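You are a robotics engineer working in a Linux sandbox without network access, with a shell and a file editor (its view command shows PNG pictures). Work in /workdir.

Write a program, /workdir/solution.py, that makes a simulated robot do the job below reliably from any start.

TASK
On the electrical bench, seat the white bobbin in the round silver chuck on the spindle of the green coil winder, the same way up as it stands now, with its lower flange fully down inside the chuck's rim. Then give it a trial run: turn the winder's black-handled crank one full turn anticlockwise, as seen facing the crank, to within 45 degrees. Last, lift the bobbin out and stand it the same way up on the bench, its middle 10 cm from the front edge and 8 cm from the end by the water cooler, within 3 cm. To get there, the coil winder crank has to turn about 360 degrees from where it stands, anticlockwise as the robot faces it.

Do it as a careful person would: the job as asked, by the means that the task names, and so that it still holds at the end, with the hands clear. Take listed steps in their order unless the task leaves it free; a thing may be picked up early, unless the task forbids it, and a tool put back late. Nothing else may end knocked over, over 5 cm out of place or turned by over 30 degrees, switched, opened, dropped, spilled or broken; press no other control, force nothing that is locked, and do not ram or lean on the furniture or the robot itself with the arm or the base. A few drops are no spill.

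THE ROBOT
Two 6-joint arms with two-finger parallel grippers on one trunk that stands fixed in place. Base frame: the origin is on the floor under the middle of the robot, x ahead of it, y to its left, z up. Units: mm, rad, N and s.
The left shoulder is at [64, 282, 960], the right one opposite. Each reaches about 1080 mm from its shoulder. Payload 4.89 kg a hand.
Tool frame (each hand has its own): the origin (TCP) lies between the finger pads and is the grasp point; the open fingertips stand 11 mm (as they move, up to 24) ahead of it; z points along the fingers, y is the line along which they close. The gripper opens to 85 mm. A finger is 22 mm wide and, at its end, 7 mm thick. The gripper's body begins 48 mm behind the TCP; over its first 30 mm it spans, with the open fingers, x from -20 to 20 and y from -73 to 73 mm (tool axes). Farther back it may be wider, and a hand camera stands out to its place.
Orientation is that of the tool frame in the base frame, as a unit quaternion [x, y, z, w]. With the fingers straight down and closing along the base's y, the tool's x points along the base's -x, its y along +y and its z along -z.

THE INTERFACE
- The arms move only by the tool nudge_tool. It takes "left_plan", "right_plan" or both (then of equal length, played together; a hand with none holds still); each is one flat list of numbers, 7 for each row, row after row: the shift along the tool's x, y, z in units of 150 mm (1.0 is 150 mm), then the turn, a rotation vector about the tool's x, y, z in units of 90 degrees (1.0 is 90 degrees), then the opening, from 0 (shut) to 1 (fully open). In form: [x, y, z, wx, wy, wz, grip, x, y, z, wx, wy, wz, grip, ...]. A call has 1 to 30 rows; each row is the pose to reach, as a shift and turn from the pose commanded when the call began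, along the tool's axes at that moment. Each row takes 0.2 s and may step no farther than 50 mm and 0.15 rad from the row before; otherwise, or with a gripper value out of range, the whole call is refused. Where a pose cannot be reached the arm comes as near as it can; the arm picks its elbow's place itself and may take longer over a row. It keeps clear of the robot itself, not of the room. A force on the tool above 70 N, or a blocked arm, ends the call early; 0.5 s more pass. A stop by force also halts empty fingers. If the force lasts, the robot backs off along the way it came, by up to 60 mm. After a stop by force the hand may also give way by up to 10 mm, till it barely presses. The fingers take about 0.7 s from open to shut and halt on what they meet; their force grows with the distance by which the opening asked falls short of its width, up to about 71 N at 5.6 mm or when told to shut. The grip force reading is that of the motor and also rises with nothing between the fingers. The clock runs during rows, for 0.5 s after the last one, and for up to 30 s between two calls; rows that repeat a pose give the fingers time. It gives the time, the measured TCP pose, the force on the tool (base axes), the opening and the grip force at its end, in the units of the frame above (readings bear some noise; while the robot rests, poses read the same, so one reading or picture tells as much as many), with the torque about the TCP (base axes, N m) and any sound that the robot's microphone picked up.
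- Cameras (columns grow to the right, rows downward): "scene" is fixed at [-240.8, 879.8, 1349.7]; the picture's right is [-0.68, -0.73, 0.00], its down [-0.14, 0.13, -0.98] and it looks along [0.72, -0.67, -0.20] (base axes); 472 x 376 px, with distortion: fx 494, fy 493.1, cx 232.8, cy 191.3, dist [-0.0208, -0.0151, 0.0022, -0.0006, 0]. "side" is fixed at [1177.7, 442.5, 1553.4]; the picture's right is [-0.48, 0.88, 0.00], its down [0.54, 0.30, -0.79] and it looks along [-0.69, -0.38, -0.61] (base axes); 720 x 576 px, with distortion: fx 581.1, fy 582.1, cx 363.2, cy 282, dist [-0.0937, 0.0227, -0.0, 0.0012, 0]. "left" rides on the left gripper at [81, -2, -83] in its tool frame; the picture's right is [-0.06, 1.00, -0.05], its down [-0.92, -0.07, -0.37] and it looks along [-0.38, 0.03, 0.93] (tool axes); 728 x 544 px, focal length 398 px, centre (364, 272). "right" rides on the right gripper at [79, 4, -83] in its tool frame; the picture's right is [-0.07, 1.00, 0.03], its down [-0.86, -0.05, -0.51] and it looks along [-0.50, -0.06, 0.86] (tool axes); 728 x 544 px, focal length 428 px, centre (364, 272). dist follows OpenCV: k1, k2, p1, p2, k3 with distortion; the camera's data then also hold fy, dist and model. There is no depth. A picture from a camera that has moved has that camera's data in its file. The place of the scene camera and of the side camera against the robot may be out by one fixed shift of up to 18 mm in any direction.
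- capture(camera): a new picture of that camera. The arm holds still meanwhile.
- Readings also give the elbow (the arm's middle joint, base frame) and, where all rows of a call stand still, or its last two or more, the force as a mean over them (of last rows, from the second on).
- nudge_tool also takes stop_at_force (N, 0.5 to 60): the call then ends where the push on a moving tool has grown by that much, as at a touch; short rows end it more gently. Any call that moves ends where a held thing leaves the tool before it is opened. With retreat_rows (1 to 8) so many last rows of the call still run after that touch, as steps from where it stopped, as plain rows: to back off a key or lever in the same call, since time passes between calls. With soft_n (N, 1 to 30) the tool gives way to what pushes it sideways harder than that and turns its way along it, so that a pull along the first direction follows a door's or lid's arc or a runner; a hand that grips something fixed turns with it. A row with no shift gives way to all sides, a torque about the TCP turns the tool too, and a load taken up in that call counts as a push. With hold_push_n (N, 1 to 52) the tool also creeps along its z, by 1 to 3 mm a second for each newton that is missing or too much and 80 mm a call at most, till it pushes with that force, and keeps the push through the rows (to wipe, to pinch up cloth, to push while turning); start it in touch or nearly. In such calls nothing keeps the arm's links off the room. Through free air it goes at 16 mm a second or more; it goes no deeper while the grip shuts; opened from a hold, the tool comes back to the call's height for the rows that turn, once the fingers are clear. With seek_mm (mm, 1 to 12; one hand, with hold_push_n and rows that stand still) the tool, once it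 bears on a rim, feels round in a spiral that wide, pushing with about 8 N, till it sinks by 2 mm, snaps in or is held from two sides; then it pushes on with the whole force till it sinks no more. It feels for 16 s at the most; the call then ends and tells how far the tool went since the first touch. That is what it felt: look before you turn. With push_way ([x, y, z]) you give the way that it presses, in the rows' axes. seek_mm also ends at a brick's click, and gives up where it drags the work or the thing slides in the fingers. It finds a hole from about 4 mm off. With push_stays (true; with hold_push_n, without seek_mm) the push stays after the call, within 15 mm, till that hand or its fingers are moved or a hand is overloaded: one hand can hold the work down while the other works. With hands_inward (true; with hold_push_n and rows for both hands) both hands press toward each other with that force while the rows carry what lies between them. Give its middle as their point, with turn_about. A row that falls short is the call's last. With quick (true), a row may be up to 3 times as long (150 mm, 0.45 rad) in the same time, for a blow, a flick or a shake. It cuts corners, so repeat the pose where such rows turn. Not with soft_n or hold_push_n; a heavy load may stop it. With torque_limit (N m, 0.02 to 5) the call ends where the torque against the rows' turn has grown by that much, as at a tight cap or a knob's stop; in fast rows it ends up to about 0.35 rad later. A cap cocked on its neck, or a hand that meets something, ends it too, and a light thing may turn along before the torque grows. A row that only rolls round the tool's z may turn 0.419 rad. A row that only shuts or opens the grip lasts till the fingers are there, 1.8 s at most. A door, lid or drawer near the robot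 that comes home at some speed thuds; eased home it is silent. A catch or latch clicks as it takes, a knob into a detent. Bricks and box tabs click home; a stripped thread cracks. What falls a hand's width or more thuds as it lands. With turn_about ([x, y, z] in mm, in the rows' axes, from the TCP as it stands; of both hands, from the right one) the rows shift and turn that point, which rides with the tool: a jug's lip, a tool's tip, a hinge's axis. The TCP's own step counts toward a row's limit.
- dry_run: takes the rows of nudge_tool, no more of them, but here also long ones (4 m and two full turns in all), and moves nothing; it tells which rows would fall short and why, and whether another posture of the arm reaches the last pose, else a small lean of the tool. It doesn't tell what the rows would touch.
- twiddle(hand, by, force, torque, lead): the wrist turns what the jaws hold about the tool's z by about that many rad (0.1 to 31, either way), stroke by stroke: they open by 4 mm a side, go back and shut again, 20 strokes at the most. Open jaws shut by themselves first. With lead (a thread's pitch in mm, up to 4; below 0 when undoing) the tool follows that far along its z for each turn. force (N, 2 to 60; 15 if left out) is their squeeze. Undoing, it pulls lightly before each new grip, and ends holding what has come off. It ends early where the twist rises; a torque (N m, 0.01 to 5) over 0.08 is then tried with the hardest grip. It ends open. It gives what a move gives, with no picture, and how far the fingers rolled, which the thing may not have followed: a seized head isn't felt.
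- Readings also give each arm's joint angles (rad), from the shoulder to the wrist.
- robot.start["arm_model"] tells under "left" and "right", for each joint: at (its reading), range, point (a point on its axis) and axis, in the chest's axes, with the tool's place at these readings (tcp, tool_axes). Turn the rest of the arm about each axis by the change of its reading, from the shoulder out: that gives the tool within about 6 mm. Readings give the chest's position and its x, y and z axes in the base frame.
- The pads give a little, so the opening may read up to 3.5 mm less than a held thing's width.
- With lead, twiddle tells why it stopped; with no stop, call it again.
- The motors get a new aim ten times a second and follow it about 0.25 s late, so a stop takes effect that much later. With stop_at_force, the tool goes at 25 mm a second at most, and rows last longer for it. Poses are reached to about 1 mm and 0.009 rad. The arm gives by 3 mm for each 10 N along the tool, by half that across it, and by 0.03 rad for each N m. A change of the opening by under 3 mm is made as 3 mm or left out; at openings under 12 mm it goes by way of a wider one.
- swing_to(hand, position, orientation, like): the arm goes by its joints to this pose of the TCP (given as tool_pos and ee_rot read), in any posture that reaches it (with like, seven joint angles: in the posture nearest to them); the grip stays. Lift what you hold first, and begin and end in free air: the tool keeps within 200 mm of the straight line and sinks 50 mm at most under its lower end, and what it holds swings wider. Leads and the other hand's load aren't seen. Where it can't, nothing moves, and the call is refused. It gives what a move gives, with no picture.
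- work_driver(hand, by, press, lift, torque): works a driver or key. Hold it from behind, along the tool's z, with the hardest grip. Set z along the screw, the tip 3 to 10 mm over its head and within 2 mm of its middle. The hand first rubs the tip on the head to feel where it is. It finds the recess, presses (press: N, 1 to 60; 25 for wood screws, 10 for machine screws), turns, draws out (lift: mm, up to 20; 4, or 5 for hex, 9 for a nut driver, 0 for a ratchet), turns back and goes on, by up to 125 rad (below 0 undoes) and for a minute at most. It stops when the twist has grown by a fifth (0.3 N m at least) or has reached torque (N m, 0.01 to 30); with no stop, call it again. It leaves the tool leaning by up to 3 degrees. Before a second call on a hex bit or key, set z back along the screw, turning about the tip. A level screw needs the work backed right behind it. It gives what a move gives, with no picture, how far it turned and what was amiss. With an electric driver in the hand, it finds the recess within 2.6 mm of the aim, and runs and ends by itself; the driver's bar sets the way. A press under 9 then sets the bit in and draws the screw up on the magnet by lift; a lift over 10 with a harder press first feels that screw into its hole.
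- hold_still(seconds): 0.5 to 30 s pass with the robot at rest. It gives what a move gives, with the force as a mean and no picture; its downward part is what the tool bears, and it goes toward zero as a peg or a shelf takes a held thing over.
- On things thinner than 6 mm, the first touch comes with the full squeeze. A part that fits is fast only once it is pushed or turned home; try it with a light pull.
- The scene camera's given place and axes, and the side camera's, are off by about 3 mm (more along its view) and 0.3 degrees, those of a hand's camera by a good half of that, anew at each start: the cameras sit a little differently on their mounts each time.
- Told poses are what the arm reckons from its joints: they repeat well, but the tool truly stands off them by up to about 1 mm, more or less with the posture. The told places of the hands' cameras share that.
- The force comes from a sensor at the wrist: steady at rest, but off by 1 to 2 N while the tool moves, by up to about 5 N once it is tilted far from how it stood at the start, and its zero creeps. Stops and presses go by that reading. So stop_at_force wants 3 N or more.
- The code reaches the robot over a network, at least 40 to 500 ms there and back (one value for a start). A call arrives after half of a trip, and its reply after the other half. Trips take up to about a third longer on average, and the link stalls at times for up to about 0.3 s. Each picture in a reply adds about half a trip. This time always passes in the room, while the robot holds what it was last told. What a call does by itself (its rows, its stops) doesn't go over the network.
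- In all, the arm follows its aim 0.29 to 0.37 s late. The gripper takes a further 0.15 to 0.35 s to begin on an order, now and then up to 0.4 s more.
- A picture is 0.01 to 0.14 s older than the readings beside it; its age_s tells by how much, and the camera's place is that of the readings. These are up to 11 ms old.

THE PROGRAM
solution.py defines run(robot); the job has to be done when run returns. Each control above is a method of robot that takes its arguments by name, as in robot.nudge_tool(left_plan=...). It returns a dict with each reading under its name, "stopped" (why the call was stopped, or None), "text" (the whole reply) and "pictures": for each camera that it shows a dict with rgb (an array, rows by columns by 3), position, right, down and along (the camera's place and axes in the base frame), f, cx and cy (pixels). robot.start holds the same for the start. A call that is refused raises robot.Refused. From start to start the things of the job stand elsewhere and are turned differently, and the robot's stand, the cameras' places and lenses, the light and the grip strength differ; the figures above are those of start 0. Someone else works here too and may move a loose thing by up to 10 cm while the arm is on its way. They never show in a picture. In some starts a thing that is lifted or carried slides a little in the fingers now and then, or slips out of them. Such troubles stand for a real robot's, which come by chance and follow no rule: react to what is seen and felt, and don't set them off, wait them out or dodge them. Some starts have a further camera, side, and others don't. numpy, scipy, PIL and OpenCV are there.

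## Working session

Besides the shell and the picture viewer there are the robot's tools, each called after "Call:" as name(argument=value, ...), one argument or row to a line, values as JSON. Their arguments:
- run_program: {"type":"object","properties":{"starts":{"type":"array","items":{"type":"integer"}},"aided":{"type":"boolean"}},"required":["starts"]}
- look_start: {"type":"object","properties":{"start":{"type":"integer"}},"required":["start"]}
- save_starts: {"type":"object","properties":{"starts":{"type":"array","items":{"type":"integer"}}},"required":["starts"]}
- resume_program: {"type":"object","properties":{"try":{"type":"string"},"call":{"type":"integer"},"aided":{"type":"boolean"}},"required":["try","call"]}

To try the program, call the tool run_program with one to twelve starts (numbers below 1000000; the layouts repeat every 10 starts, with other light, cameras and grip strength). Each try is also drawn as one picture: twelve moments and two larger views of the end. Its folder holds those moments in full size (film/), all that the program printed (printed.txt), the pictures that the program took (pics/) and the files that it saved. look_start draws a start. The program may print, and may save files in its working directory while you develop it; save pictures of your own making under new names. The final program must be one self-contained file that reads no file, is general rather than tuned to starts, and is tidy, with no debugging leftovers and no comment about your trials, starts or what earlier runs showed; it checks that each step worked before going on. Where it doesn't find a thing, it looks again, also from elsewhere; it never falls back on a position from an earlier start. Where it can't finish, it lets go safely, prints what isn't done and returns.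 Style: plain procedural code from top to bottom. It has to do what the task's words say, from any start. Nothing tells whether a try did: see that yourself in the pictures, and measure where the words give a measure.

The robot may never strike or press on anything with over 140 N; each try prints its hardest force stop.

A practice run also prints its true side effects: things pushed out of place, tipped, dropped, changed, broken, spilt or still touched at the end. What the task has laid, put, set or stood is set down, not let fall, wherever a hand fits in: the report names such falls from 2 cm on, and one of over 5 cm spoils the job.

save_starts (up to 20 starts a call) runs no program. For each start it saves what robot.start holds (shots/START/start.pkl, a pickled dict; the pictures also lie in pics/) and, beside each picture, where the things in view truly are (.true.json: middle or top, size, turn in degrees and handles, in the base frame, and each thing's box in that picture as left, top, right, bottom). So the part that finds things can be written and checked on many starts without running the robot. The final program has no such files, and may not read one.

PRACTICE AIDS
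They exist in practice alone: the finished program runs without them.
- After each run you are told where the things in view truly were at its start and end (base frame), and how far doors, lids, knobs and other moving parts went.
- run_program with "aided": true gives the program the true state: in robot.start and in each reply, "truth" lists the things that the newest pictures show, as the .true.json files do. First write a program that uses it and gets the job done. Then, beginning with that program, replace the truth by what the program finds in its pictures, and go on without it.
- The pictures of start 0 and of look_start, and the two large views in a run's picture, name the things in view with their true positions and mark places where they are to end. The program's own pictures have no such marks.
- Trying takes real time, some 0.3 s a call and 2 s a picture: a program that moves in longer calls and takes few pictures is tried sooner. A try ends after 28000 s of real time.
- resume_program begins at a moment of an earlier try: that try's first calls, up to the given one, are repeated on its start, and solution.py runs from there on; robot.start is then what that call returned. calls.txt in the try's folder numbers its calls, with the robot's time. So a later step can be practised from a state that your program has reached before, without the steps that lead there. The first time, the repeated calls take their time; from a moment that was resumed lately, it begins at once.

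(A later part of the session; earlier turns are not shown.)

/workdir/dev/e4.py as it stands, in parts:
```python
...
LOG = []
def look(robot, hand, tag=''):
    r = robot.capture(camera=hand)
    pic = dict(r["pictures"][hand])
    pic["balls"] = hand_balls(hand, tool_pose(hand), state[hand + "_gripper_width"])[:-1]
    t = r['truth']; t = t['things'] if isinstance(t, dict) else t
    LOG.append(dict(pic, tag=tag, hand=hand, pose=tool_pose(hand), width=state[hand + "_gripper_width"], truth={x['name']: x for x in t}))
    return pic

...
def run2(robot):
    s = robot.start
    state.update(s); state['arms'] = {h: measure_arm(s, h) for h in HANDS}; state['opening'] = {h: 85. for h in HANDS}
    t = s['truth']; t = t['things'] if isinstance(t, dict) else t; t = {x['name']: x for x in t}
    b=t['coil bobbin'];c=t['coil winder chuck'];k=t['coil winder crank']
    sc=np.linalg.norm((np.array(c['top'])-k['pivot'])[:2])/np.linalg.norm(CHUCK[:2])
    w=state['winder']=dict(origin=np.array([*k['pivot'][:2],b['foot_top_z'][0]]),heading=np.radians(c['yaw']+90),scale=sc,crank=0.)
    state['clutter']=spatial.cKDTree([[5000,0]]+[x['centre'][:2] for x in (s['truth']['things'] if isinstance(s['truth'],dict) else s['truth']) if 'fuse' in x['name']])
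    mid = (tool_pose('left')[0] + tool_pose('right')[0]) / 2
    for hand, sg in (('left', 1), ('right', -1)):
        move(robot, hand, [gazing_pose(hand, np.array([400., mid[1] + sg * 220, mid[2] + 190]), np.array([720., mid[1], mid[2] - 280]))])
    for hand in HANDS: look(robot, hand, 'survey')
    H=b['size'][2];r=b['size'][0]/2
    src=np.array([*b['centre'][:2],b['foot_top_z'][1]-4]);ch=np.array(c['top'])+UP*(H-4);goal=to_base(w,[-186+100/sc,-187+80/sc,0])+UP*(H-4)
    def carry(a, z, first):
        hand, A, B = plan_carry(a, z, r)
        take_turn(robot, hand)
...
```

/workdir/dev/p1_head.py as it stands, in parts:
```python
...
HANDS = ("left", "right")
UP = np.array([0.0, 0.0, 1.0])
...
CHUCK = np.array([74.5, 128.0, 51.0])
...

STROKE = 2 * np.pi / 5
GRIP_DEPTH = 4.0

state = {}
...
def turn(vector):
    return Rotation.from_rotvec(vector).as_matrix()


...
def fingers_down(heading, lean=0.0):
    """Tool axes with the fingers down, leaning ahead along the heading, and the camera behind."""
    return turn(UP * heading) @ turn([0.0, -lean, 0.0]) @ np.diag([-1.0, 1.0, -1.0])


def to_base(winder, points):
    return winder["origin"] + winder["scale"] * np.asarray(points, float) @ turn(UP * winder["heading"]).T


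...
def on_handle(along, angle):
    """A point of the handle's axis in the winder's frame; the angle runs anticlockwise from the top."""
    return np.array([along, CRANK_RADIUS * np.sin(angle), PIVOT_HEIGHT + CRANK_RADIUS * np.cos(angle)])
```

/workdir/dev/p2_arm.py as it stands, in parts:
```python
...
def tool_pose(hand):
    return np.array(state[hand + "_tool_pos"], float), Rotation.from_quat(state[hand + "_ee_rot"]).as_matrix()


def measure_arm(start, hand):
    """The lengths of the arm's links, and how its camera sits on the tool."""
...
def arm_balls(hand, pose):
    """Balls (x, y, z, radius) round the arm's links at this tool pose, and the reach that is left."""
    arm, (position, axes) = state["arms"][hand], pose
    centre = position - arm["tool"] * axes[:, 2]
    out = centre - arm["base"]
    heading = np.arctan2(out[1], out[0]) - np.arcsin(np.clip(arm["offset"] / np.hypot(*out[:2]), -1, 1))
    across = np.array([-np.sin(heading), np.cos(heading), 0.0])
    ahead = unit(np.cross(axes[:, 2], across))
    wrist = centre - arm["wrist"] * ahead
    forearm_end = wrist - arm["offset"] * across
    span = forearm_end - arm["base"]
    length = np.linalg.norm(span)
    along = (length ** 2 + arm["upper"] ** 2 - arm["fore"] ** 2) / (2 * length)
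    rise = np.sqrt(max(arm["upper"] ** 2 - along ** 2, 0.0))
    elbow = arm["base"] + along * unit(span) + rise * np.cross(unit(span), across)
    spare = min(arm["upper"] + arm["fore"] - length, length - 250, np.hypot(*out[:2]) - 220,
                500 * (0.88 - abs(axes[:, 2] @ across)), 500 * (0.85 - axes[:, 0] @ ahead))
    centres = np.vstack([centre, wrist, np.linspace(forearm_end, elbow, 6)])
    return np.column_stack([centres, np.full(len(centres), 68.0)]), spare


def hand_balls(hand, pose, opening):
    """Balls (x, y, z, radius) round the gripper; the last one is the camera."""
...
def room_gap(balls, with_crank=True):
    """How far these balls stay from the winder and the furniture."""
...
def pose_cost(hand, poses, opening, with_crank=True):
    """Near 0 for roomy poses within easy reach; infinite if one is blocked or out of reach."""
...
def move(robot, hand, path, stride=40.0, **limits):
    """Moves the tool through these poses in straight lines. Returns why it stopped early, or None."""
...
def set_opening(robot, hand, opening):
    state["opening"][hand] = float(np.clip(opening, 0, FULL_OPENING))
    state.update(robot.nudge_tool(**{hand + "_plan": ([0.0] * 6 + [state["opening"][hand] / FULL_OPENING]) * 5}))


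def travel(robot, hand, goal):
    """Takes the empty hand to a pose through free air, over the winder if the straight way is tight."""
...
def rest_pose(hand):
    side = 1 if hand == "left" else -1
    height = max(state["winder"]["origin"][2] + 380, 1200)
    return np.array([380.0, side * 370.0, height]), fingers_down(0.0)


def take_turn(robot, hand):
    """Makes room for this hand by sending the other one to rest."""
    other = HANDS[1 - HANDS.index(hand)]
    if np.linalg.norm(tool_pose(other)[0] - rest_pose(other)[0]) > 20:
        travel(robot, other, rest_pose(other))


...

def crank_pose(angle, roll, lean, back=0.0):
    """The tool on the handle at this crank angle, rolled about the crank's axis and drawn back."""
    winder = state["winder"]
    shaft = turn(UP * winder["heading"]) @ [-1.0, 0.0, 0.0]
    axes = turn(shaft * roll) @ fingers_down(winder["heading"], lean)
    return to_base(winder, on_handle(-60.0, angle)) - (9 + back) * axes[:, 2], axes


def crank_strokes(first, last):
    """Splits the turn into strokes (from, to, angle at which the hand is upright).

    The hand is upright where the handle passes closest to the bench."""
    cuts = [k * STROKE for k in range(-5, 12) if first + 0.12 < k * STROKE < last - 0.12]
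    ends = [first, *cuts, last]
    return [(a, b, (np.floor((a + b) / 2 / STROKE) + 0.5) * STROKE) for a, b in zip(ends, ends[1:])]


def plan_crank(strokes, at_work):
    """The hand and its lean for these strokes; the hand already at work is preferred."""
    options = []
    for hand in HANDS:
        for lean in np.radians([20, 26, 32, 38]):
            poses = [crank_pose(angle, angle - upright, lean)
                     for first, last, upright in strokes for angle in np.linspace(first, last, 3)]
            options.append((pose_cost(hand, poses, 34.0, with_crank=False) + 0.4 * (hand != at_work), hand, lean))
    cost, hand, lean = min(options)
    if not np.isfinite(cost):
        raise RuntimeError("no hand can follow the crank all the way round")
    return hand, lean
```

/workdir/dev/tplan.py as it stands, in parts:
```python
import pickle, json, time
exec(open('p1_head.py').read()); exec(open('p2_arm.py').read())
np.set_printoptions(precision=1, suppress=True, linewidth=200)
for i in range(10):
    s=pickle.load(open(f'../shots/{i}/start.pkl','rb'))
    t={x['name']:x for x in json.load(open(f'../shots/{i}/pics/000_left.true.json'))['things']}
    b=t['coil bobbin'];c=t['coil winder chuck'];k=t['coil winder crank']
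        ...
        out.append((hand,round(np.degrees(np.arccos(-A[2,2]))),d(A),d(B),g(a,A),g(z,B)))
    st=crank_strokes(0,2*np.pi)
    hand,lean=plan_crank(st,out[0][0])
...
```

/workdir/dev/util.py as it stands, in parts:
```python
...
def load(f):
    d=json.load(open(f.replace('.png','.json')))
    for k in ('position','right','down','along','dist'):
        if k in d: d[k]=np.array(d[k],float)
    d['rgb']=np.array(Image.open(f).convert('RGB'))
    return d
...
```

Call:
run_program(
  starts=[20,21,22,23,24,25,36,27,28,29],
  aided=true,
)

```text
start 20: the program ran to its end; ended at 159 s after 82 calls; force stops 0; side effects: none; picture: runs/007_start20/film.png
truly, at the start (base frame, mm): coil bobbin middle [783.0, 302.0, 929.0], turned -149.0 degrees; coil winder chuck top [814.0, 151.0, 958.0], turned -86.0 degrees; coil winder crank middle [720.0, 16.0, 1028.0], turned to -0.0 degrees (shut 0.0, open 360.0); coil winder zero button middle [801.0, 22.0, 1058.0], slid to -0.0 (shut 0.0, open 4.0)
truly, at the end (base frame, mm): coil bobbin middle [669.0, -93.0, 929.0], turned -161.0 degrees; coil winder chuck top [814.0, 151.0, 958.0], turned -86.0 degrees; coil winder crank middle [720.0, 16.0, 1028.0], turned to 359.9 degrees (shut 0.0, open 360.0); coil winder zero button middle [801.0, 22.0, 1058.0], slid to -0.0 (shut 0.0, open 4.0); coil winder spindle middle [814.0, 151.0, 956.0], turned to 1439.5 degrees (shut 0.0, open 360.0); coil winder supply spool middle [897.0, 189.0, 956.0], turned to 685.3 degrees (shut 0.0, open 360.0)
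truly, parts that move: coil winder crank turns from 0 (shut) to 360 (open) degrees: -0 at the start, -0 to 359.9 on the way, 359.9 at the end; coil winder zero button slides from 0 (shut) to 4 (open) mm: -0 at the start, -0 to -0 on the way, -0 at the end; coil winder spindle turns from 0 (shut) to 360 (open) degrees: -0 at the start, -0 to 1439.6 on the way, 1439.5 at the end; coil winder supply spool turns from 0 (shut) to 360 (open) degrees: 0 at the start, 0 to 685.3 on the way, 685.3 at the end; fuse tester test button slides from 0 (shut) to 4 (open) mm: -0 at the start, -0 to -0 on the way, -0 at the end; electrical bench pliers drawer slides from 0 (shut) to 348 (open) mm: 0 at the start, 0 to 0 on the way, 0 at the end; electrical bench bobbins drawer slides from 0 (shut) to 348 (open) mm: 0 at the start, 0 to 0 on the way, 0 at the end
55.5 0.5; 55.5 24.3; 55.5 74.7; None None True [0.2 0.  0.7] [-0.1, 0.6, 0.5]
23.3 [ 2.  7.  2.  5.  1.  3.  1.  6.  2. 11.]
55.5 0.1; 55.5 23.8; 55.5 74.9; None None None True [-0.3  0.  -1.5] [0.9, -0.2, 1.0]

start 21: the program ran to its end; ended at 143 s after 83 calls; force stops 0; side effects: none; picture: runs/007_start21/film.png
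truly, at the start (base frame, mm): coil bobbin middle [723.0, 106.0, 830.0], turned 111.0 degrees; coil winder chuck top [762.0, -44.0, 855.0], turned -142.0 degrees; coil winder crank middle [616.0, -42.0, 917.0], turned to -0.0 degrees (shut 0.0, open 360.0); coil winder zero button middle [661.0, -99.0, 943.0], slid to -0.0 (shut 0.0, open 4.0); coil winder spindle middle [762.0, -44.0, 852.0], turned to -0.0 degrees (shut 0.0, open 360.0); cartridge fuse middle [879.0, 193.0, 843.0], turned -142.0 degrees; coil winder supply spool middle [831.0, -86.0, 852.0], turned to 0.0 degrees (shut 0.0, open 360.0); cartridge fuse middle [919.0, 224.0, 843.0], turned -142.0 degrees
truly, at the end (base frame, mm): coil bobbin middle [522.0, -63.0, 830.0], turned 16.0 degrees; coil winder chuck top [762.0, -44.0, 855.0], turned -142.0 degrees; coil winder crank middle [615.0, -43.0, 917.0], turned to 357.2 degrees (shut 0.0, open 360.0); coil winder zero button middle [661.0, -99.0, 943.0], slid to -0.0 (shut 0.0, open 4.0); coil winder spindle middle [762.0, -44.0, 852.0], turned to 1428.8 degrees (shut 0.0, open 360.0); coil winder supply spool middle [831.0, -86.0, 852.0], turned to 592.5 degrees (shut 0.0, open 360.0); cartridge fuse middle [879.0, 193.0, 843.0], turned -142.0 degrees
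truly, parts that move: coil winder crank turns from 0 (shut) to 360 (open) degrees: -0 at the start, -0.1 to 357.2 on the way, 357.2 at the end; coil winder zero button slides from 0 (shut) to 4 (open) mm: -0 at the start, -0 to -0 on the way, -0 at the end; coil winder spindle turns from 0 (shut) to 360 (open) degrees: -0 at the start, -0.4 to 1428.8 on the way, 1428.8 at the end; coil winder supply spool turns from 0 (shut) to 360 (open) degrees: 0 at the start, 0 to 592.5 on the way, 592.5 at the end; fuse tester test button slides from 0 (shut) to 4 (open) mm: -0 at the start, -0 to -0 on the way, -0 at the end; electrical bench pliers drawer slides from 0 (shut) to 309 (open) mm: 48.2 at the start, 48.2 to 48.2 on the way, 48.2 at the end
48.8 1.6; 48.8 17.7; 48.8 40.6; None None True [ 0.4  0.3 -0.5] [-0.2, -1.1, -0.3]
20.5 [3. 3. 3. 7. 3. 7. 3. 4. 3. 4.]
49.9 20.7; 49.9 20.8; 49.9 41.1; None None None True [0.  0.5 1.4] [0.1, -0.2, 0.6]

start 22: the program ran to its end; ended at 138 s after 82 calls; force stops 0; side effects: none; picture: runs/007_start22/film.png
truly, at the start (base frame, mm): coil bobbin middle [691.0, 143.0, 918.0], turned 74.0 degrees; coil winder chuck top [837.0, 83.0, 946.0], turned -89.0 degrees; coil winder crank middle [740.0, -45.0, 1014.0], turned to -0.0 degrees (shut 0.0, open 360.0); electrical bench top top [893.0, 1182.0, 896.0], turned -89.0 degrees
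truly, at the end (base frame, mm): coil bobbin middle [687.0, -149.0, 918.0], turned 30.0 degrees; coil winder chuck top [837.0, 83.0, 946.0], turned -89.0 degrees; coil winder crank middle [740.0, -44.0, 1014.0], turned to 361.2 degrees (shut 0.0, open 360.0); electrical bench top top [893.0, 1182.0, 896.0], turned -89.0 degrees; coil winder zero button middle [819.0, -43.0, 1043.0], slid to -0.0 (shut 0.0, open 4.0); coil winder spindle middle [837.0, 83.0, 944.0], turned to 1444.9 degrees (shut 0.0, open 360.0); coil winder supply spool middle [920.0, 117.0, 943.0], turned to 629.9 degrees (shut 0.0, open 360.0); cartridge fuse middle [694.0, 298.0, 932.0], turned -64.0 degrees
truly, parts that move: coil winder crank turns from 0 (shut) to 360 (open) degrees: -0 at the start, -0 to 361.2 on the way, 361.2 at the end; coil winder spindle turns from 0 (shut) to 360 (open) degrees: -0 at the start, -0 to 1444.9 on the way, 1444.9 at the end; coil winder supply spool turns from 0 (shut) to 360 (open) degrees: 0 at the start, 0 to 629.9 on the way, 629.9 at the end; coil winder zero button slides from 0 (shut) to 4 (open) mm: -0 at the start, -0 to -0 on the way, -0 at the end; fuse tester test button slides from 0 (shut) to 4 (open) mm: -0 at the start, -0 to -0 on the way, -0 at the end; electrical bench pliers drawer slides from 0 (shut) to 340 (open) mm: 0 at the start, 0 to 0 on the way, 0 at the end; electrical bench bobbins drawer slides from 0 (shut) to 340 (open) mm: 0 at the start, 0 to 0 on the way, 0 at the end
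57.2 16.7; 57.2 17.2; 57.2 36.6; None None True [ 0.2 -0.2  0.5] [0.1, 0.2, 1.4]
22.4 [2. 3. 2. 5. 3. 7. 2. 5. 2. 6.]
57.2 17.9; 57.2 17.0; 57.2 35.8; None None None True [ 0.   0.  -0.3] [0.0, 0.3, 1.0]

start 23: the program ran to its end; ended at 140 s after 82 calls; force stops 0; side effects: none; picture: runs/007_start23/film.png
truly, at the start (base frame, mm): coil bobbin middle [746.0, 114.0, 806.0], turned 136.0 degrees; coil winder chuck top [950.0, 101.0, 832.0], turned -84.0 degrees; coil winder crank middle [873.0, -19.0, 893.0], turned to -0.0 degrees (shut 0.0, open 360.0); cartridge fuse middle [815.0, 323.0, 821.0], turned -84.0 degrees; cartridge fuse middle [810.0, 371.0, 821.0], turned -84.0 degrees
truly, at the end (base frame, mm): coil bobbin middle [844.0, -105.0, 806.0], turned 180.0 degrees; coil winder chuck top [950.0, 101.0, 832.0], turned -84.0 degrees; coil winder crank middle [873.0, -19.0, 893.0], turned to 358.8 degrees (shut 0.0, open 360.0); coil winder zero button middle [943.0, -12.0, 918.0], slid to -0.0 (shut 0.0, open 4.0); coil winder spindle middle [950.0, 101.0, 830.0], turned to 1435.4 degrees (shut 0.0, open 360.0); coil winder supply spool middle [1021.0, 137.0, 829.0], turned to 621.3 degrees (shut 0.0, open 360.0); cartridge fuse middle [815.0, 323.0, 821.0], turned -84.0 degrees
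truly, parts that move: coil winder crank turns from 0 (shut) to 360 (open) degrees: -0 at the start, -0 to 358.8 on the way, 358.8 at the end; coil winder spindle turns from 0 (shut) to 360 (open) degrees: -0 at the start, -0 to 1435.4 on the way, 1435.4 at the end; coil winder supply spool turns from 0 (shut) to 360 (open) degrees: 0 at the start, 0 to 621.3 on the way, 621.3 at the end; coil winder zero button slides from 0 (shut) to 4 (open) mm: -0 at the start, -0 to -0 on the way, -0 at the end; fuse tester test button slides from 0 (shut) to 4 (open) mm: -0 at the start, -0 to -0 on the way, -0 at the end; electrical bench pliers drawer slides from 0 (shut) to 303 (open) mm: 48.1 at the start, 48.1 to 48.1 on the way, 48.1 at the end; electrical bench bobbins drawer slides from 0 (shut) to 303 (open) mm: 0 at the start, 0 to 0 on the way, 0 at the end
49.6 17.8; 49.6 21.9; 49.6 43.8; None None True [-0.3  0.2  0. ] [-1.4, 0.1, 1.4]
19.9 [ 2.  8.  2.  6.  2. 12.  2.  2.  2.  5.]
48.8 16.6; 48.8 17.3; 48.8 43.0; None None None True [ 0.3 -0.4  0.7] [-1.3, 0.5, 2.4]

start 24: the program ran to its end; ended at 175 s after 82 calls; force stops 0; side effects: none; picture: runs/007_start24/film.png
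truly, at the start (base frame, mm): coil bobbin middle [682.0, 184.0, 829.0], turned 106.0 degrees; coil winder chuck top [828.0, 101.0, 855.0], turned -89.0 degrees; coil winder crank middle [738.0, -16.0, 918.0], turned to -0.0 degrees (shut 0.0, open 360.0); electrical bench top top [892.0, 1111.0, 809.0], turned -89.0 degrees; cartridge fuse middle [709.0, 308.0, 844.0], turned -125.0 degrees; cartridge fuse middle [709.0, 390.0, 844.0], turned -89.0 degrees; cartridge fuse middle [708.0, 443.0, 844.0], turned -89.0 degrees; cartridge fuse middle [708.0, 495.0, 844.0], turned -89.0 degrees; coil winder zero button middle [810.0, -15.0, 945.0], slid to -0.0 (shut 0.0, open 4.0); fuse tester test button middle [851.0, 450.0, 852.0], slid to -0.0 (shut 0.0, open 4.0); coil winder spindle middle [828.0, 101.0, 853.0], turned to -0.0 degrees (shut 0.0, open 360.0)
truly, at the end (base frame, mm): coil bobbin middle [697.0, -106.0, 829.0], turned 162.0 degrees; coil winder chuck top [828.0, 101.0, 855.0], turned -89.0 degrees; coil winder crank middle [738.0, -17.0, 918.0], turned to 359.1 degrees (shut 0.0, open 360.0); electrical bench top top [892.0, 1111.0, 809.0], turned -89.0 degrees; coil winder zero button middle [810.0, -15.0, 945.0], slid to -0.0 (shut 0.0, open 4.0); coil winder spindle middle [828.0, 101.0, 853.0], turned to 1436.4 degrees (shut 0.0, open 360.0); coil winder supply spool middle [905.0, 130.0, 853.0], turned to 668.6 degrees (shut 0.0, open 360.0); cartridge fuse middle [709.0, 308.0, 844.0], turned -125.0 degrees
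truly, parts that move: coil winder crank turns from 0 (shut) to 360 (open) degrees: -0 at the start, -0 to 359.1 on the way, 359.1 at the end; coil winder zero button slides from 0 (shut) to 4 (open) mm: -0 at the start, -0 to -0 on the way, -0 at the end; fuse tester test button slides from 0 (shut) to 4 (open) mm: -0 at the start, -0 to -0 on the way, -0 at the end; coil winder spindle turns from 0 (shut) to 360 (open) degrees: -0 at the start, -0 to 1436.4 on the way, 1436.4 at the end; coil winder supply spool turns from 0 (shut) to 360 (open) degrees: 0 at the start, 0 to 668.6 on the way, 668.6 at the end; electrical bench pliers drawer slides from 0 (shut) to 313 (open) mm: 59.9 at the start, 59.9 to 59.9 on the way, 59.9 at the end; electrical bench bobbins drawer slides from 0 (shut) to 313 (open) mm: 0 at the start, 0 to 0 on the way, 0 at the end
50.5 22.4; 50.5 22.5; 50.5 22.7; None None True [ 0.4 -0.5  0.5] [-0.3, -0.1, 1.1]
20.8 [2. 3. 1. 7. 2. 4. 2. 5. 2. 2.]
50.0 0.2; 50.0 16.9; 50.0 22.5; None None None True [ 0.2 -0.4  0.5] [-0.9, -0.3, 1.5]

start 25: the program ran to its end; ended at 159 s after 82 calls; force stops 0; side effects: none; picture: runs/007_start25/film.png
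truly, at the start (base frame, mm): coil bobbin middle [663.0, 110.0, 914.0], turned 94.0 degrees; coil winder chuck top [818.0, -51.0, 943.0], turned -95.0 degrees; coil winder crank middle [707.0, -168.0, 1011.0], turned to -0.0 degrees (shut 0.0, open 360.0); coil winder zero button middle [786.0, -174.0, 1040.0], slid to -0.0 (shut 0.0, open 4.0)
truly, at the end (base frame, mm): coil bobbin middle [640.0, -266.0, 914.0], turned 112.0 degrees; coil winder chuck top [818.0, -51.0, 943.0], turned -95.0 degrees; coil winder crank middle [707.0, -170.0, 1011.0], turned to 355.4 degrees (shut 0.0, open 360.0); coil winder zero button middle [786.0, -174.0, 1040.0], slid to -0.0 (shut 0.0, open 4.0); coil winder spindle middle [818.0, -51.0, 940.0], turned to 1421.5 degrees (shut 0.0, open 360.0); coil winder supply spool middle [904.0, -26.0, 940.0], turned to 679.4 degrees (shut 0.0, open 360.0)
truly, parts that move: coil winder crank turns from 0 (shut) to 360 (open) degrees: -0 at the start, -0 to 355.4 on the way, 355.4 at the end; coil winder zero button slides from 0 (shut) to 4 (open) mm: -0 at the start, -0 to -0 on the way, -0 at the end; coil winder spindle turns from 0 (shut) to 360 (open) degrees: -0 at the start, -0 to 1421.5 on the way, 1421.5 at the end; coil winder supply spool turns from 0 (shut) to 360 (open) degrees: 0 at the start, 0 to 679.4 on the way, 679.4 at the end; fuse tester test button slides from 0 (shut) to 4 (open) mm: -0 at the start, -0 to -0 on the way, -0 at the end; electrical bench pliers drawer slides from 0 (shut) to 341 (open) mm: 0 at the start, 0 to 0 on the way, 0 at the end; electrical bench bobbins drawer slides from 0 (shut) to 341 (open) mm: 0 at the start, 0 to 0 on the way, 0 at the end
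56.0 3.9; 56.0 48.3; 56.0 92.8; None None False [-0.2 -0.1 -5.3] [0.6, 2.1, 0.2]
22.8 [ 4.  7.  4. 11.  5. 14.  4. 13.  4.  9.]
58.0 17.5; 58.0 52.1; 58.0 87.4; None None None True [-0.4 -0.6  1.5] [-1.8, 3.7, 1.8]

start 36: the program ran to its end; ended at 151 s after 84 calls; force stops 0; side effects: none; picture: runs/007_start36/film.png
truly, at the start (base frame, mm): coil bobbin middle [652.0, 62.0, 846.0], turned 10.0 degrees; coil winder chuck top [839.0, 33.0, 872.0], turned -89.0 degrees; coil winder crank middle [750.0, -85.0, 935.0], turned to -0.0 degrees (shut 0.0, open 360.0); cartridge fuse middle [722.0, 230.0, 859.0], turned -115.0 degrees; cartridge fuse middle [716.0, 321.0, 859.0], turned -89.0 degrees; cartridge fuse middle [715.0, 372.0, 859.0], turned -89.0 degrees; cartridge fuse middle [714.0, 424.0, 859.0], turned -89.0 degrees; coil winder zero button middle [823.0, -83.0, 961.0], slid to -0.0 (shut 0.0, open 4.0); fuse tester test button middle [858.0, 382.0, 869.0], slid to -0.0 (shut 0.0, open 4.0); coil winder spindle middle [839.0, 33.0, 870.0], turned to -0.0 degrees (shut 0.0, open 360.0)
truly, at the end (base frame, mm): coil bobbin middle [654.0, 98.0, 846.0], turned 120.0 degrees; coil winder chuck top [839.0, 33.0, 872.0], turned -89.0 degrees; coil winder crank middle [750.0, -88.0, 934.0], turned to 351.8 degrees (shut 0.0, open 360.0); coil winder zero button middle [823.0, -83.0, 961.0], slid to -0.0 (shut 0.0, open 4.0); coil winder spindle middle [839.0, 33.0, 870.0], turned to 1407.3 degrees (shut 0.0, open 360.0); coil winder supply spool middle [915.0, 64.0, 869.0], turned to 0.0 degrees (shut 0.0, open 360.0); cartridge fuse middle [722.0, 230.0, 859.0], turned -115.0 degrees
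truly, parts that move: coil winder crank turns from 0 (shut) to 360 (open) degrees: -0 at the start, -0 to 351.8 on the way, 351.8 at the end; coil winder zero button slides from 0 (shut) to 4 (open) mm: -0 at the start, -0 to -0 on the way, -0 at the end; fuse tester test button slides from 0 (shut) to 4 (open) mm: -0 at the start, -0 to -0 on the way, -0 at the end; coil winder spindle turns from 0 (shut) to 360 (open) degrees: -0 at the start, -0 to 1407.3 on the way, 1407.3 at the end; coil winder supply spool turns from 0 (shut) to 360 (open) degrees: 0 at the start, 0 to 0 on the way, 0 at the end; electrical bench pliers drawer slides from 0 (shut) to 313 (open) mm: 0 at the start, 0 to 0 on the way, 0 at the end; electrical bench bobbins drawer slides from 0 (shut) to 313 (open) mm: 0 at the start, 0 to 0 on the way, 0 at the end
50.6 18.5; 50.6 41.5; 50.6 70.9; None stopped in row 6 (left hand): the held thing left the tool; the commanded pose is now the measured one False [ 0.2 -0.4 -4.8] [-0.7, 0.0, 0.0]
21.1 [ 4.  3.  3.  6.  8. 19.  3. 15.  3. 11.]
moved [839.  33. 909.] [654.0, 98.0, 846.0]
48.3 0.1; 45.1 0.0; 0.0 59.5; None None None False [-0.2  0.2 -5.2] [0.2, 0.5, -0.4]

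start 27: the program ran to its end; ended at 152 s after 82 calls; force stops 0; side effects: none; picture: runs/007_start27/film.png
truly, at the start (base frame, mm): coil bobbin middle [721.0, 265.0, 847.0], turned 128.0 degrees; coil winder chuck top [807.0, 141.0, 872.0], turned -86.0 degrees; coil winder crank middle [722.0, 19.0, 935.0], turned to -0.0 degrees (shut 0.0, open 360.0); cartridge fuse middle [659.0, 349.0, 861.0], turned -67.0 degrees; cartridge fuse middle [672.0, 426.0, 861.0], turned -86.0 degrees; cartridge fuse middle [669.0, 478.0, 861.0], turned -86.0 degrees; cartridge fuse middle [665.0, 529.0, 861.0], turned -86.0 degrees; coil winder spindle middle [807.0, 141.0, 870.0], turned to -0.0 degrees (shut 0.0, open 360.0); coil winder zero button middle [795.0, 24.0, 962.0], slid to -0.0 (shut 0.0, open 4.0); coil winder supply spool middle [882.0, 175.0, 869.0], turned to 0.0 degrees (shut 0.0, open 360.0); electrical bench pliers drawer middle [665.0, 423.0, 698.0], slid to 60.2 (shut 0.0, open 315.0)
truly, at the end (base frame, mm): coil bobbin middle [684.0, -73.0, 847.0], turned -127.0 degrees; coil winder chuck top [807.0, 141.0, 872.0], turned -86.0 degrees; coil winder crank middle [722.0, 19.0, 935.0], turned to 359.1 degrees (shut 0.0, open 360.0); coil winder zero button middle [795.0, 24.0, 962.0], slid to -0.0 (shut 0.0, open 4.0); coil winder spindle middle [807.0, 141.0, 870.0], turned to 1436.5 degrees (shut 0.0, open 360.0); coil winder supply spool middle [882.0, 175.0, 869.0], turned to 692.6 degrees (shut 0.0, open 360.0); cartridge fuse middle [659.0, 349.0, 861.0], turned -67.0 degrees
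truly, parts that move: coil winder crank turns from 0 (shut) to 360 (open) degrees: -0 at the start, -0.1 to 359.1 on the way, 359.1 at the end; coil winder spindle turns from 0 (shut) to 360 (open) degrees: -0 at the start, -0.6 to 1436.5 on the way, 1436.5 at the end; coil winder zero button slides from 0 (shut) to 4 (open) mm: -0 at the start, -0 to -0 on the way, -0 at the end; coil winder supply spool turns from 0 (shut) to 360 (open) degrees: 0 at the start, 0 to 692.6 on the way, 692.6 at the end; electrical bench pliers drawer slides from 0 (shut) to 315 (open) mm: 60.2 at the start, 60.2 to 60.2 on the way, 60.2 at the end; fuse tester test button slides from 0 (shut) to 4 (open) mm: -0 at the start, -0 to -0 on the way, -0 at the end; electrical bench bobbins drawer slides from 0 (shut) to 315 (open) mm: 0 at the start, 0 to 0 on the way, 0 at the end
52.5 18.8; 52.5 34.1; 52.5 69.1; None None True [ 0.  -0.2  1. ] [0.2, 0.0, 1.0]
20.8 [1. 6. 2. 5. 2. 5. 2. 6. 2. 7.]
52.5 18.8; 52.5 33.5; 52.5 69.3; None None None True [-0.3 -0.7  0.9] [-0.2, -0.9, 0.6]

start 28: the program ran to its end; ended at 139 s after 82 calls; force stops 0; side effects: none; picture: runs/007_start28/film.png
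truly, at the start (base frame, mm): coil bobbin middle [613.0, 185.0, 923.0], turned -139.0 degrees; coil winder chuck top [829.0, 36.0, 951.0], turned -92.0 degrees; coil winder crank middle [723.0, -86.0, 1020.0], turned to -0.0 degrees (shut 0.0, open 360.0); cartridge fuse middle [712.0, 306.0, 939.0], turned -92.0 degrees; coil winder zero button middle [803.0, -89.0, 1049.0], slid to -0.0 (shut 0.0, open 4.0); cartridge fuse middle [714.0, 361.0, 939.0], turned -92.0 degrees
truly, at the end (base frame, mm): coil bobbin middle [664.0, -188.0, 923.0], turned -143.0 degrees; coil winder chuck top [829.0, 36.0, 951.0], turned -92.0 degrees; coil winder crank middle [723.0, -92.0, 1020.0], turned to 349.7 degrees (shut 0.0, open 360.0); coil winder zero button middle [803.0, -89.0, 1049.0], slid to -0.0 (shut 0.0, open 4.0); coil winder spindle middle [829.0, 36.0, 949.0], turned to 1398.9 degrees (shut 0.0, open 360.0); coil winder supply spool middle [914.0, 65.0, 948.0], turned to 673.4 degrees (shut 0.0, open 360.0)
truly, parts that move: coil winder crank turns from 0 (shut) to 360 (open) degrees: -0 at the start, -0 to 349.7 on the way, 349.7 at the end; coil winder zero button slides from 0 (shut) to 4 (open) mm: -0 at the start, -0 to -0 on the way, -0 at the end; coil winder spindle turns from 0 (shut) to 360 (open) degrees: -0 at the start, -0 to 1398.9 on the way, 1398.9 at the end; coil winder supply spool turns from 0 (shut) to 360 (open) degrees: 0 at the start, 0 to 673.4 on the way, 673.4 at the end; fuse tester test button slides from 0 (shut) to 4 (open) mm: -0 at the start, -0 to -0 on the way, -0 at the end; electrical bench pliers drawer slides from 0 (shut) to 343 (open) mm: 30.6 at the start, 30.6 to 30.6 on the way, 30.6 at the end; electrical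 bench bobbins drawer slides from 0 (shut) to 343 (open) mm: 62.5 at the start, 62.5 to 62.5 on the way, 62.5 at the end
54.0 1.0; 54.0 17.4; 54.0 39.2; None None True [ 0.   0.4 -0.7] [0.1, 0.0, 0.9]
23.1 [ 2.  5.  2.  8.  9. 15.  2.  9.  2. 25.]
54.3 5.4; 54.3 18.2; 54.3 39.5; None None None True [-0.2 -0.1 -0.4] [-0.8, 0.2, 0.8]

start 29: the program ran to its end; ended at 149 s after 83 calls; force stops 0; side effects: none; picture: runs/007_start29/film.png
truly, at the start (base frame, mm): coil bobbin middle [605.0, -104.0, 906.0], turned -122.0 degrees; coil winder chuck top [840.0, -70.0, 934.0], turned -96.0 degrees; coil winder crank middle [729.0, -183.0, 1001.0], turned to -0.0 degrees (shut 0.0, open 360.0); coil winder zero button middle [806.0, -191.0, 1030.0], slid to -0.0 (shut 0.0, open 4.0)
truly, at the end (base frame, mm): coil bobbin middle [664.0, -279.0, 906.0], turned -100.0 degrees; coil winder chuck top [840.0, -70.0, 934.0], turned -96.0 degrees; coil winder crank middle [732.0, -154.0, 974.0], turned to 85.3 degrees (shut 0.0, open 360.0); coil winder zero button middle [806.0, -191.0, 1030.0], slid to -0.0 (shut 0.0, open 4.0); coil winder spindle middle [840.0, -70.0, 931.0], turned to 341.2 degrees (shut 0.0, open 360.0); coil winder supply spool middle [925.0, -48.0, 931.0], turned to 165.9 degrees (shut 0.0, open 360.0)
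truly, parts that move: coil winder crank turns from 0 (shut) to 360 (open) degrees: -0 at the start, -0 to 85.8 on the way, 85.3 at the end; coil winder zero button slides from 0 (shut) to 4 (open) mm: -0 at the start, -0 to -0 on the way, -0 at the end; coil winder spindle turns from 0 (shut) to 360 (open) degrees: -0 at the start, -0 to 343.3 on the way, 341.2 at the end; coil winder supply spool turns from 0 (shut) to 360 (open) degrees: 0 at the start, 0 to 166.7 on the way, 165.9 at the end; fuse tester test button slides from 0 (shut) to 4 (open) mm: -0 at the start, -0 to -0 on the way, -0 at the end; electrical bench pliers drawer slides from 0 (shut) to 336 (open) mm: 0 at the start, 0 to 0 on the way, 0 at the end
54.7 17.1; 54.7 23.3; 54.7 46.0; None None True [-0.1  0.   1.3] [0.1, 0.6, 0.2]
0.0 [ 1. 32.  0. 41.  7.  2.  1.  1.  1.  1.]
53.5 1.3; 53.5 15.9; 53.5 46.0; None None None True [-0.2 -0.1  1.5] [-0.1, 0.9, 0.0]
```

View /workdir/runs/007_start29/film.png

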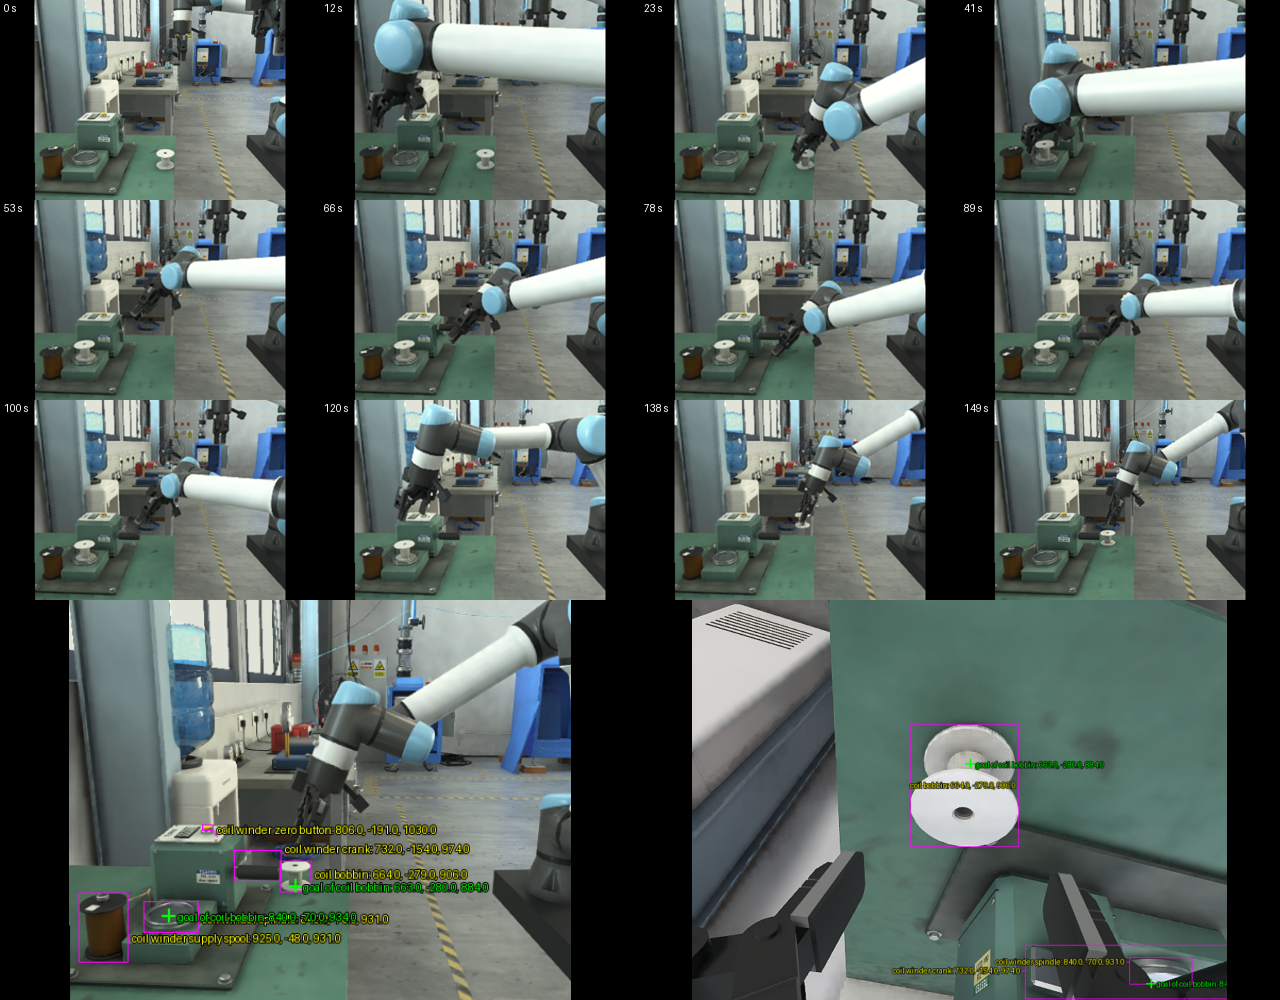

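```bash
cd /workdir/dev && cat > tplan2.py <<'EOF'
import pickle, json, time
exec(open('p1_head.py').read()); exec(open('p2_arm.py').read().replace('0.88 - abs','0.94 - abs'))
for i in range(10):
    s=pickle.load(open(f'../shots/{i}/start.pkl','rb'))
    t={x['name']:x for x in json.load(open(f'../shots/{i}/pics/000_left.true.json'))['things']}
    b=t['coil bobbin'];c=t['coil winder chuck'];k=t['coil winder crank']
    state.update(s); state['arms']={h:measure_arm(s,h) for h in HANDS}
    sc=np.linalg.norm((np.array(c['top'])-k['pivot'])[:2])/np.linalg.norm(CHUCK[:2])
    w=state['winder']=dict(origin=np.array([*k['pivot'][:2],b['foot_top_z'][0]]),heading=np.radians(c['yaw']+90),scale=sc,crank=0.)
    for hand in HANDS:
        out=[]
        for lean in (30,42,54):
            o=[]
            for a in (90,270):
                ok=[]
                for ro in range(-90,91,5):
                    p=crank_pose(*np.radians([a,ro,lean]));L,sp=arm_balls(hand,p)
                    if sp>15 and room_gap(np.vstack([L,hand_balls(hand,p,34)]),False)>5: ok.append(ro)
                o.append(f'{min(ok)}..{max(ok)}' + ('' if len(ok)==(max(ok)-min(ok))//5+1 else '*') if ok else '-')
            out.append(f'{lean}: '+' '.join(o))
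        print(i,hand[0],' | '.join(out))
EOF
python3 tplan2.py
```

```text
0 l 30: -60..70 -65..65 | 42: -55..65 -55..65 | 54: -55..65 -50..60
0 r 30: -70..60 -90..60 | 42: -70..55 -80..60 | 54: -65..55 -85..65
1 l 30: -70..65 -70..60 | 42: -75..55 -80..55 | 54: -75..50 -90..55
1 r 30: -65..40 -90..70 | 42: -60..45 -80..85 | 54: -55..50 -60..90
2 l 30: -60..70 -55..65 | 42: -55..65 -55..65 | 54: -55..65 -50..60
2 r 30: -70..60 -90..60 | 42: -70..55 -80..60 | 54: -65..60 -85..65
3 l 30: -60..65 -25..65 | 42: -55..65 -45..60 | 54: -60..65 -55..60
3 r 30: -70..60 -80..60 | 42: -75..60 -90..65 | 54: -90..65 -90..70
4 l 30: -60..70 -65..65 | 42: -55..70 -55..60 | 54: -60..70 -50..60
4 r 30: -70..60 -90..60 | 42: -75..55 -90..55 | 54: -70..55 -90..65
5 l 30: -60..65 -30..65 | 42: -55..65 -55..65 | 54: -55..60 -50..55
5 r 30: -70..60 -70..60 | 42: -70..55 -80..60 | 54: -70..60 -85..65
6 l 30: -60..65 -45..65 | 42: -55..65 -55..60 | 54: -55..60 -50..55
6 r 30: -70..60 -75..60 | 42: -75..55 -90..60 | 54: -90..65 -90..65
7 l 30: -60..70 -65..65 | 42: -55..65 -55..60 | 54: -55..65 -50..60
7 r 30: -70..60 -90..60 | 42: -75..55 -90..60 | 54: -70..55 -90..65
8 l 30: -60..70 -50..65 | 42: -55..65 -55..65 | 54: -55..65 -50..60
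8 r 30: -70..60 -80..60 | 42: -70..55 -80..60 | 54: -65..55 -85..65
9 l 30: -60..65 -25..65 | 42: -55..65 -50..65 | 54: -55..60 -50..55
9 r 30: -70..60 -70..60 | 42: -75..55 -80..60 | 54: -75..60 -90..65
```

```bash
cd /workdir/dev && python3 - <<'EOF'
s=open('p2_arm.py').read()
i=s.index('def crank_pose(')
s=s[:i]+'''def crank_pose(angle, roll, lean, back=0.0):
    """The tool on the handle at this crank angle, rolled about the crank's axis and drawn back."""
    winder = state["winder"]
    shaft = turn(UP * winder["heading"]) @ [-1.0, 0.0, 0.0]
    axes = turn(shaft * roll) @ fingers_down(winder["heading"], lean)
    return to_base(winder, on_handle(-58.0, angle)) - back * axes[:, 2], axes


def stroke_from(angle):
    """For the stroke that begins at this crank angle: where it ends, where the hand is upright in it,
    and how far back from the handle's middle the fingers stay."""
    lap = 360 * np.floor((np.degrees(angle) + 12) / 360)
    end, upright, back = next(stroke for stroke in STROKES if lap + stroke[0] > np.degrees(angle) + 12)
    return np.radians(lap + end), np.radians(lap + upright), back


def plan_crank(at_work):
    """The hand and its lean for a whole turn of the crank; the hand already at work is preferred."""
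    options = []
    for hand in HANDS:
        for lean in np.radians([24, 30, 36, 42]):
            poses, first = [], 0
            for end, upright, back in STROKES:
                poses += [crank_pose(np.radians(angle), np.radians(angle - upright), lean, back)
                          for angle in np.linspace(first, end, 3)]
                first = end
            options.append((pose_cost(hand, poses, 34.0, with_crank=False) + 0.4 * (hand != at_work), hand, lean))
    cost, hand, lean = min(options)
    if not np.isfinite(cost):
        raise RuntimeError("no hand can follow the crank all the way round")
    return hand, lean

'''
s=s.replace('0.88 - abs','0.95 - abs')
open('p2_arm.py','w').write(s)
s=open('p1_head.py').read()
s=s.replace('''STROKE = 2 * np.pi / 5
''','''# The crank's grip does not spin, so the hand rolls with it and takes a new hold between strokes. They
# are cut so that a pad's face pushes the handle along its way. Each is given as: its end, the angle at
# which the hand is upright (degrees from the top), and how far the fingers keep back (mm).
STROKES = ((90, 37, 0.0), (150, 143, 0.0), (210, 180, 9.0), (270, 217, 0.0), (360, 323, 0.0))
''')
open('p1_head.py','w').write(s)
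s=open('tplan.py').read()
i=s.index('    st=crank_strokes')
s=s[:i]+'''    hand,lean=plan_crank('left')
    P=[crank_pose(a,a-stroke_from(a-.2)[1],lean,stroke_from(a-.2)[2]) for a in np.radians(np.arange(1,361,2))]
    print(i,hand,round(np.degrees(lean)),round(min(room_gap(hand_balls(hand,p,34),False) for p in P)),round(min(room_gap(arm_balls(hand,p)[0],False) for p in P)),round(min(arm_balls(hand,p)[1] for p in P)),[round(room_gap(np.vstack([arm_balls(h,rest_pose(h))[0],hand_balls(h,rest_pose(h),85)]))) for h in HANDS])
'''
open('tplan.py','w').write(s)
s=open('e4.py').read()
i=s.index('    mid = (tool_pose')
s=s[:i]+'''    hand, lean = plan_crank('left')
    print(hand, np.degrees(lean))
    take_turn(robot, hand)
    W = turn(UP * w['heading'])
    state['opening'][hand] = 40.
    angle = 0; roll = None
    def tr():
        t = robot.capture(camera=hand)['truth']; t = t['things'] if isinstance(t, dict) else t
        return [x['now'] for x in t if x['name'] == 'coil winder crank'][0]
    def held(near):
        p, A = tool_pose(hand)
        an = near + np.radians(np.arange(-30, 20, 0.25))
        X = to_base(w, np.array([on_handle(-58., a) for a in an]))
        return an[np.argmin(abs((X - p) @ A[:, 1]))]
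    for n in range(7):
        if angle > 6.1: break
        end, up, back = stroke_from(angle)
        if roll is None:
            travel(robot, hand, crank_pose(angle, angle - up, lean, 55))
            move(robot, hand, [crank_pose(angle, angle - up, lean, back)], 15)
        else:
            move(robot, hand, [crank_pose(angle, x, lean, 9) for x in np.linspace(roll, angle - up, int(abs(roll - angle + up) / 0.11) + 2)] + [crank_pose(angle, angle - up, lean, back)])
        f0 = np.linalg.norm(state[hand + '_ft_force'])
        set_opening(robot, hand, 0)
        wd = state[hand + '_gripper_width']; t0 = tr()
        st = move(robot, hand, [crank_pose(a, a - up, lean, back) for a in np.linspace(angle, end, int((end - angle) / 0.1) + 2)[1:]])
        angle = held(end); roll = end - up
        print(round(f0), t0, 'end', round(np.degrees(end)), 'est', round(np.degrees(angle), 1), 'true', tr(), np.round(W.T @ state[hand + '_ft_force']), np.round(W.T @ state[hand + '_moment'], 1), wd, state[hand + '_gripper_width'], state[hand + '_gripper_force'], st, end=' ')
        set_opening(robot, hand, wd + 14)
        look(robot, hand, 'stroke')
        print(LOG[-1]['truth']['coil winder crank']['now'], np.round(W.T @ state[hand + '_ft_force']))
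    move(robot, hand, [crank_pose(angle, roll, lean, 60)], 20)
'''
open('e5.py','w').write(s)
EOF
python3 tplan.py; cat p1_head.py p2_arm.py e5.py > ../solution.py
```

```text
0 left 36 8 58 42 [393, 430]
1 left 24 5 82 66 [449, 13]
2 left 36 8 56 42 [410, 424]
3 right 24 4 93 22 [477, 550]
4 left 36 5 51 41 [424, 447]
5 left 42 7 43 31 [417, 369]
6 left 36 5 48 37 [419, 431]
7 left 36 5 51 42 [399, 444]
8 left 36 8 56 42 [412, 407]
9 right 36 7 76 44 [426, 381]
```

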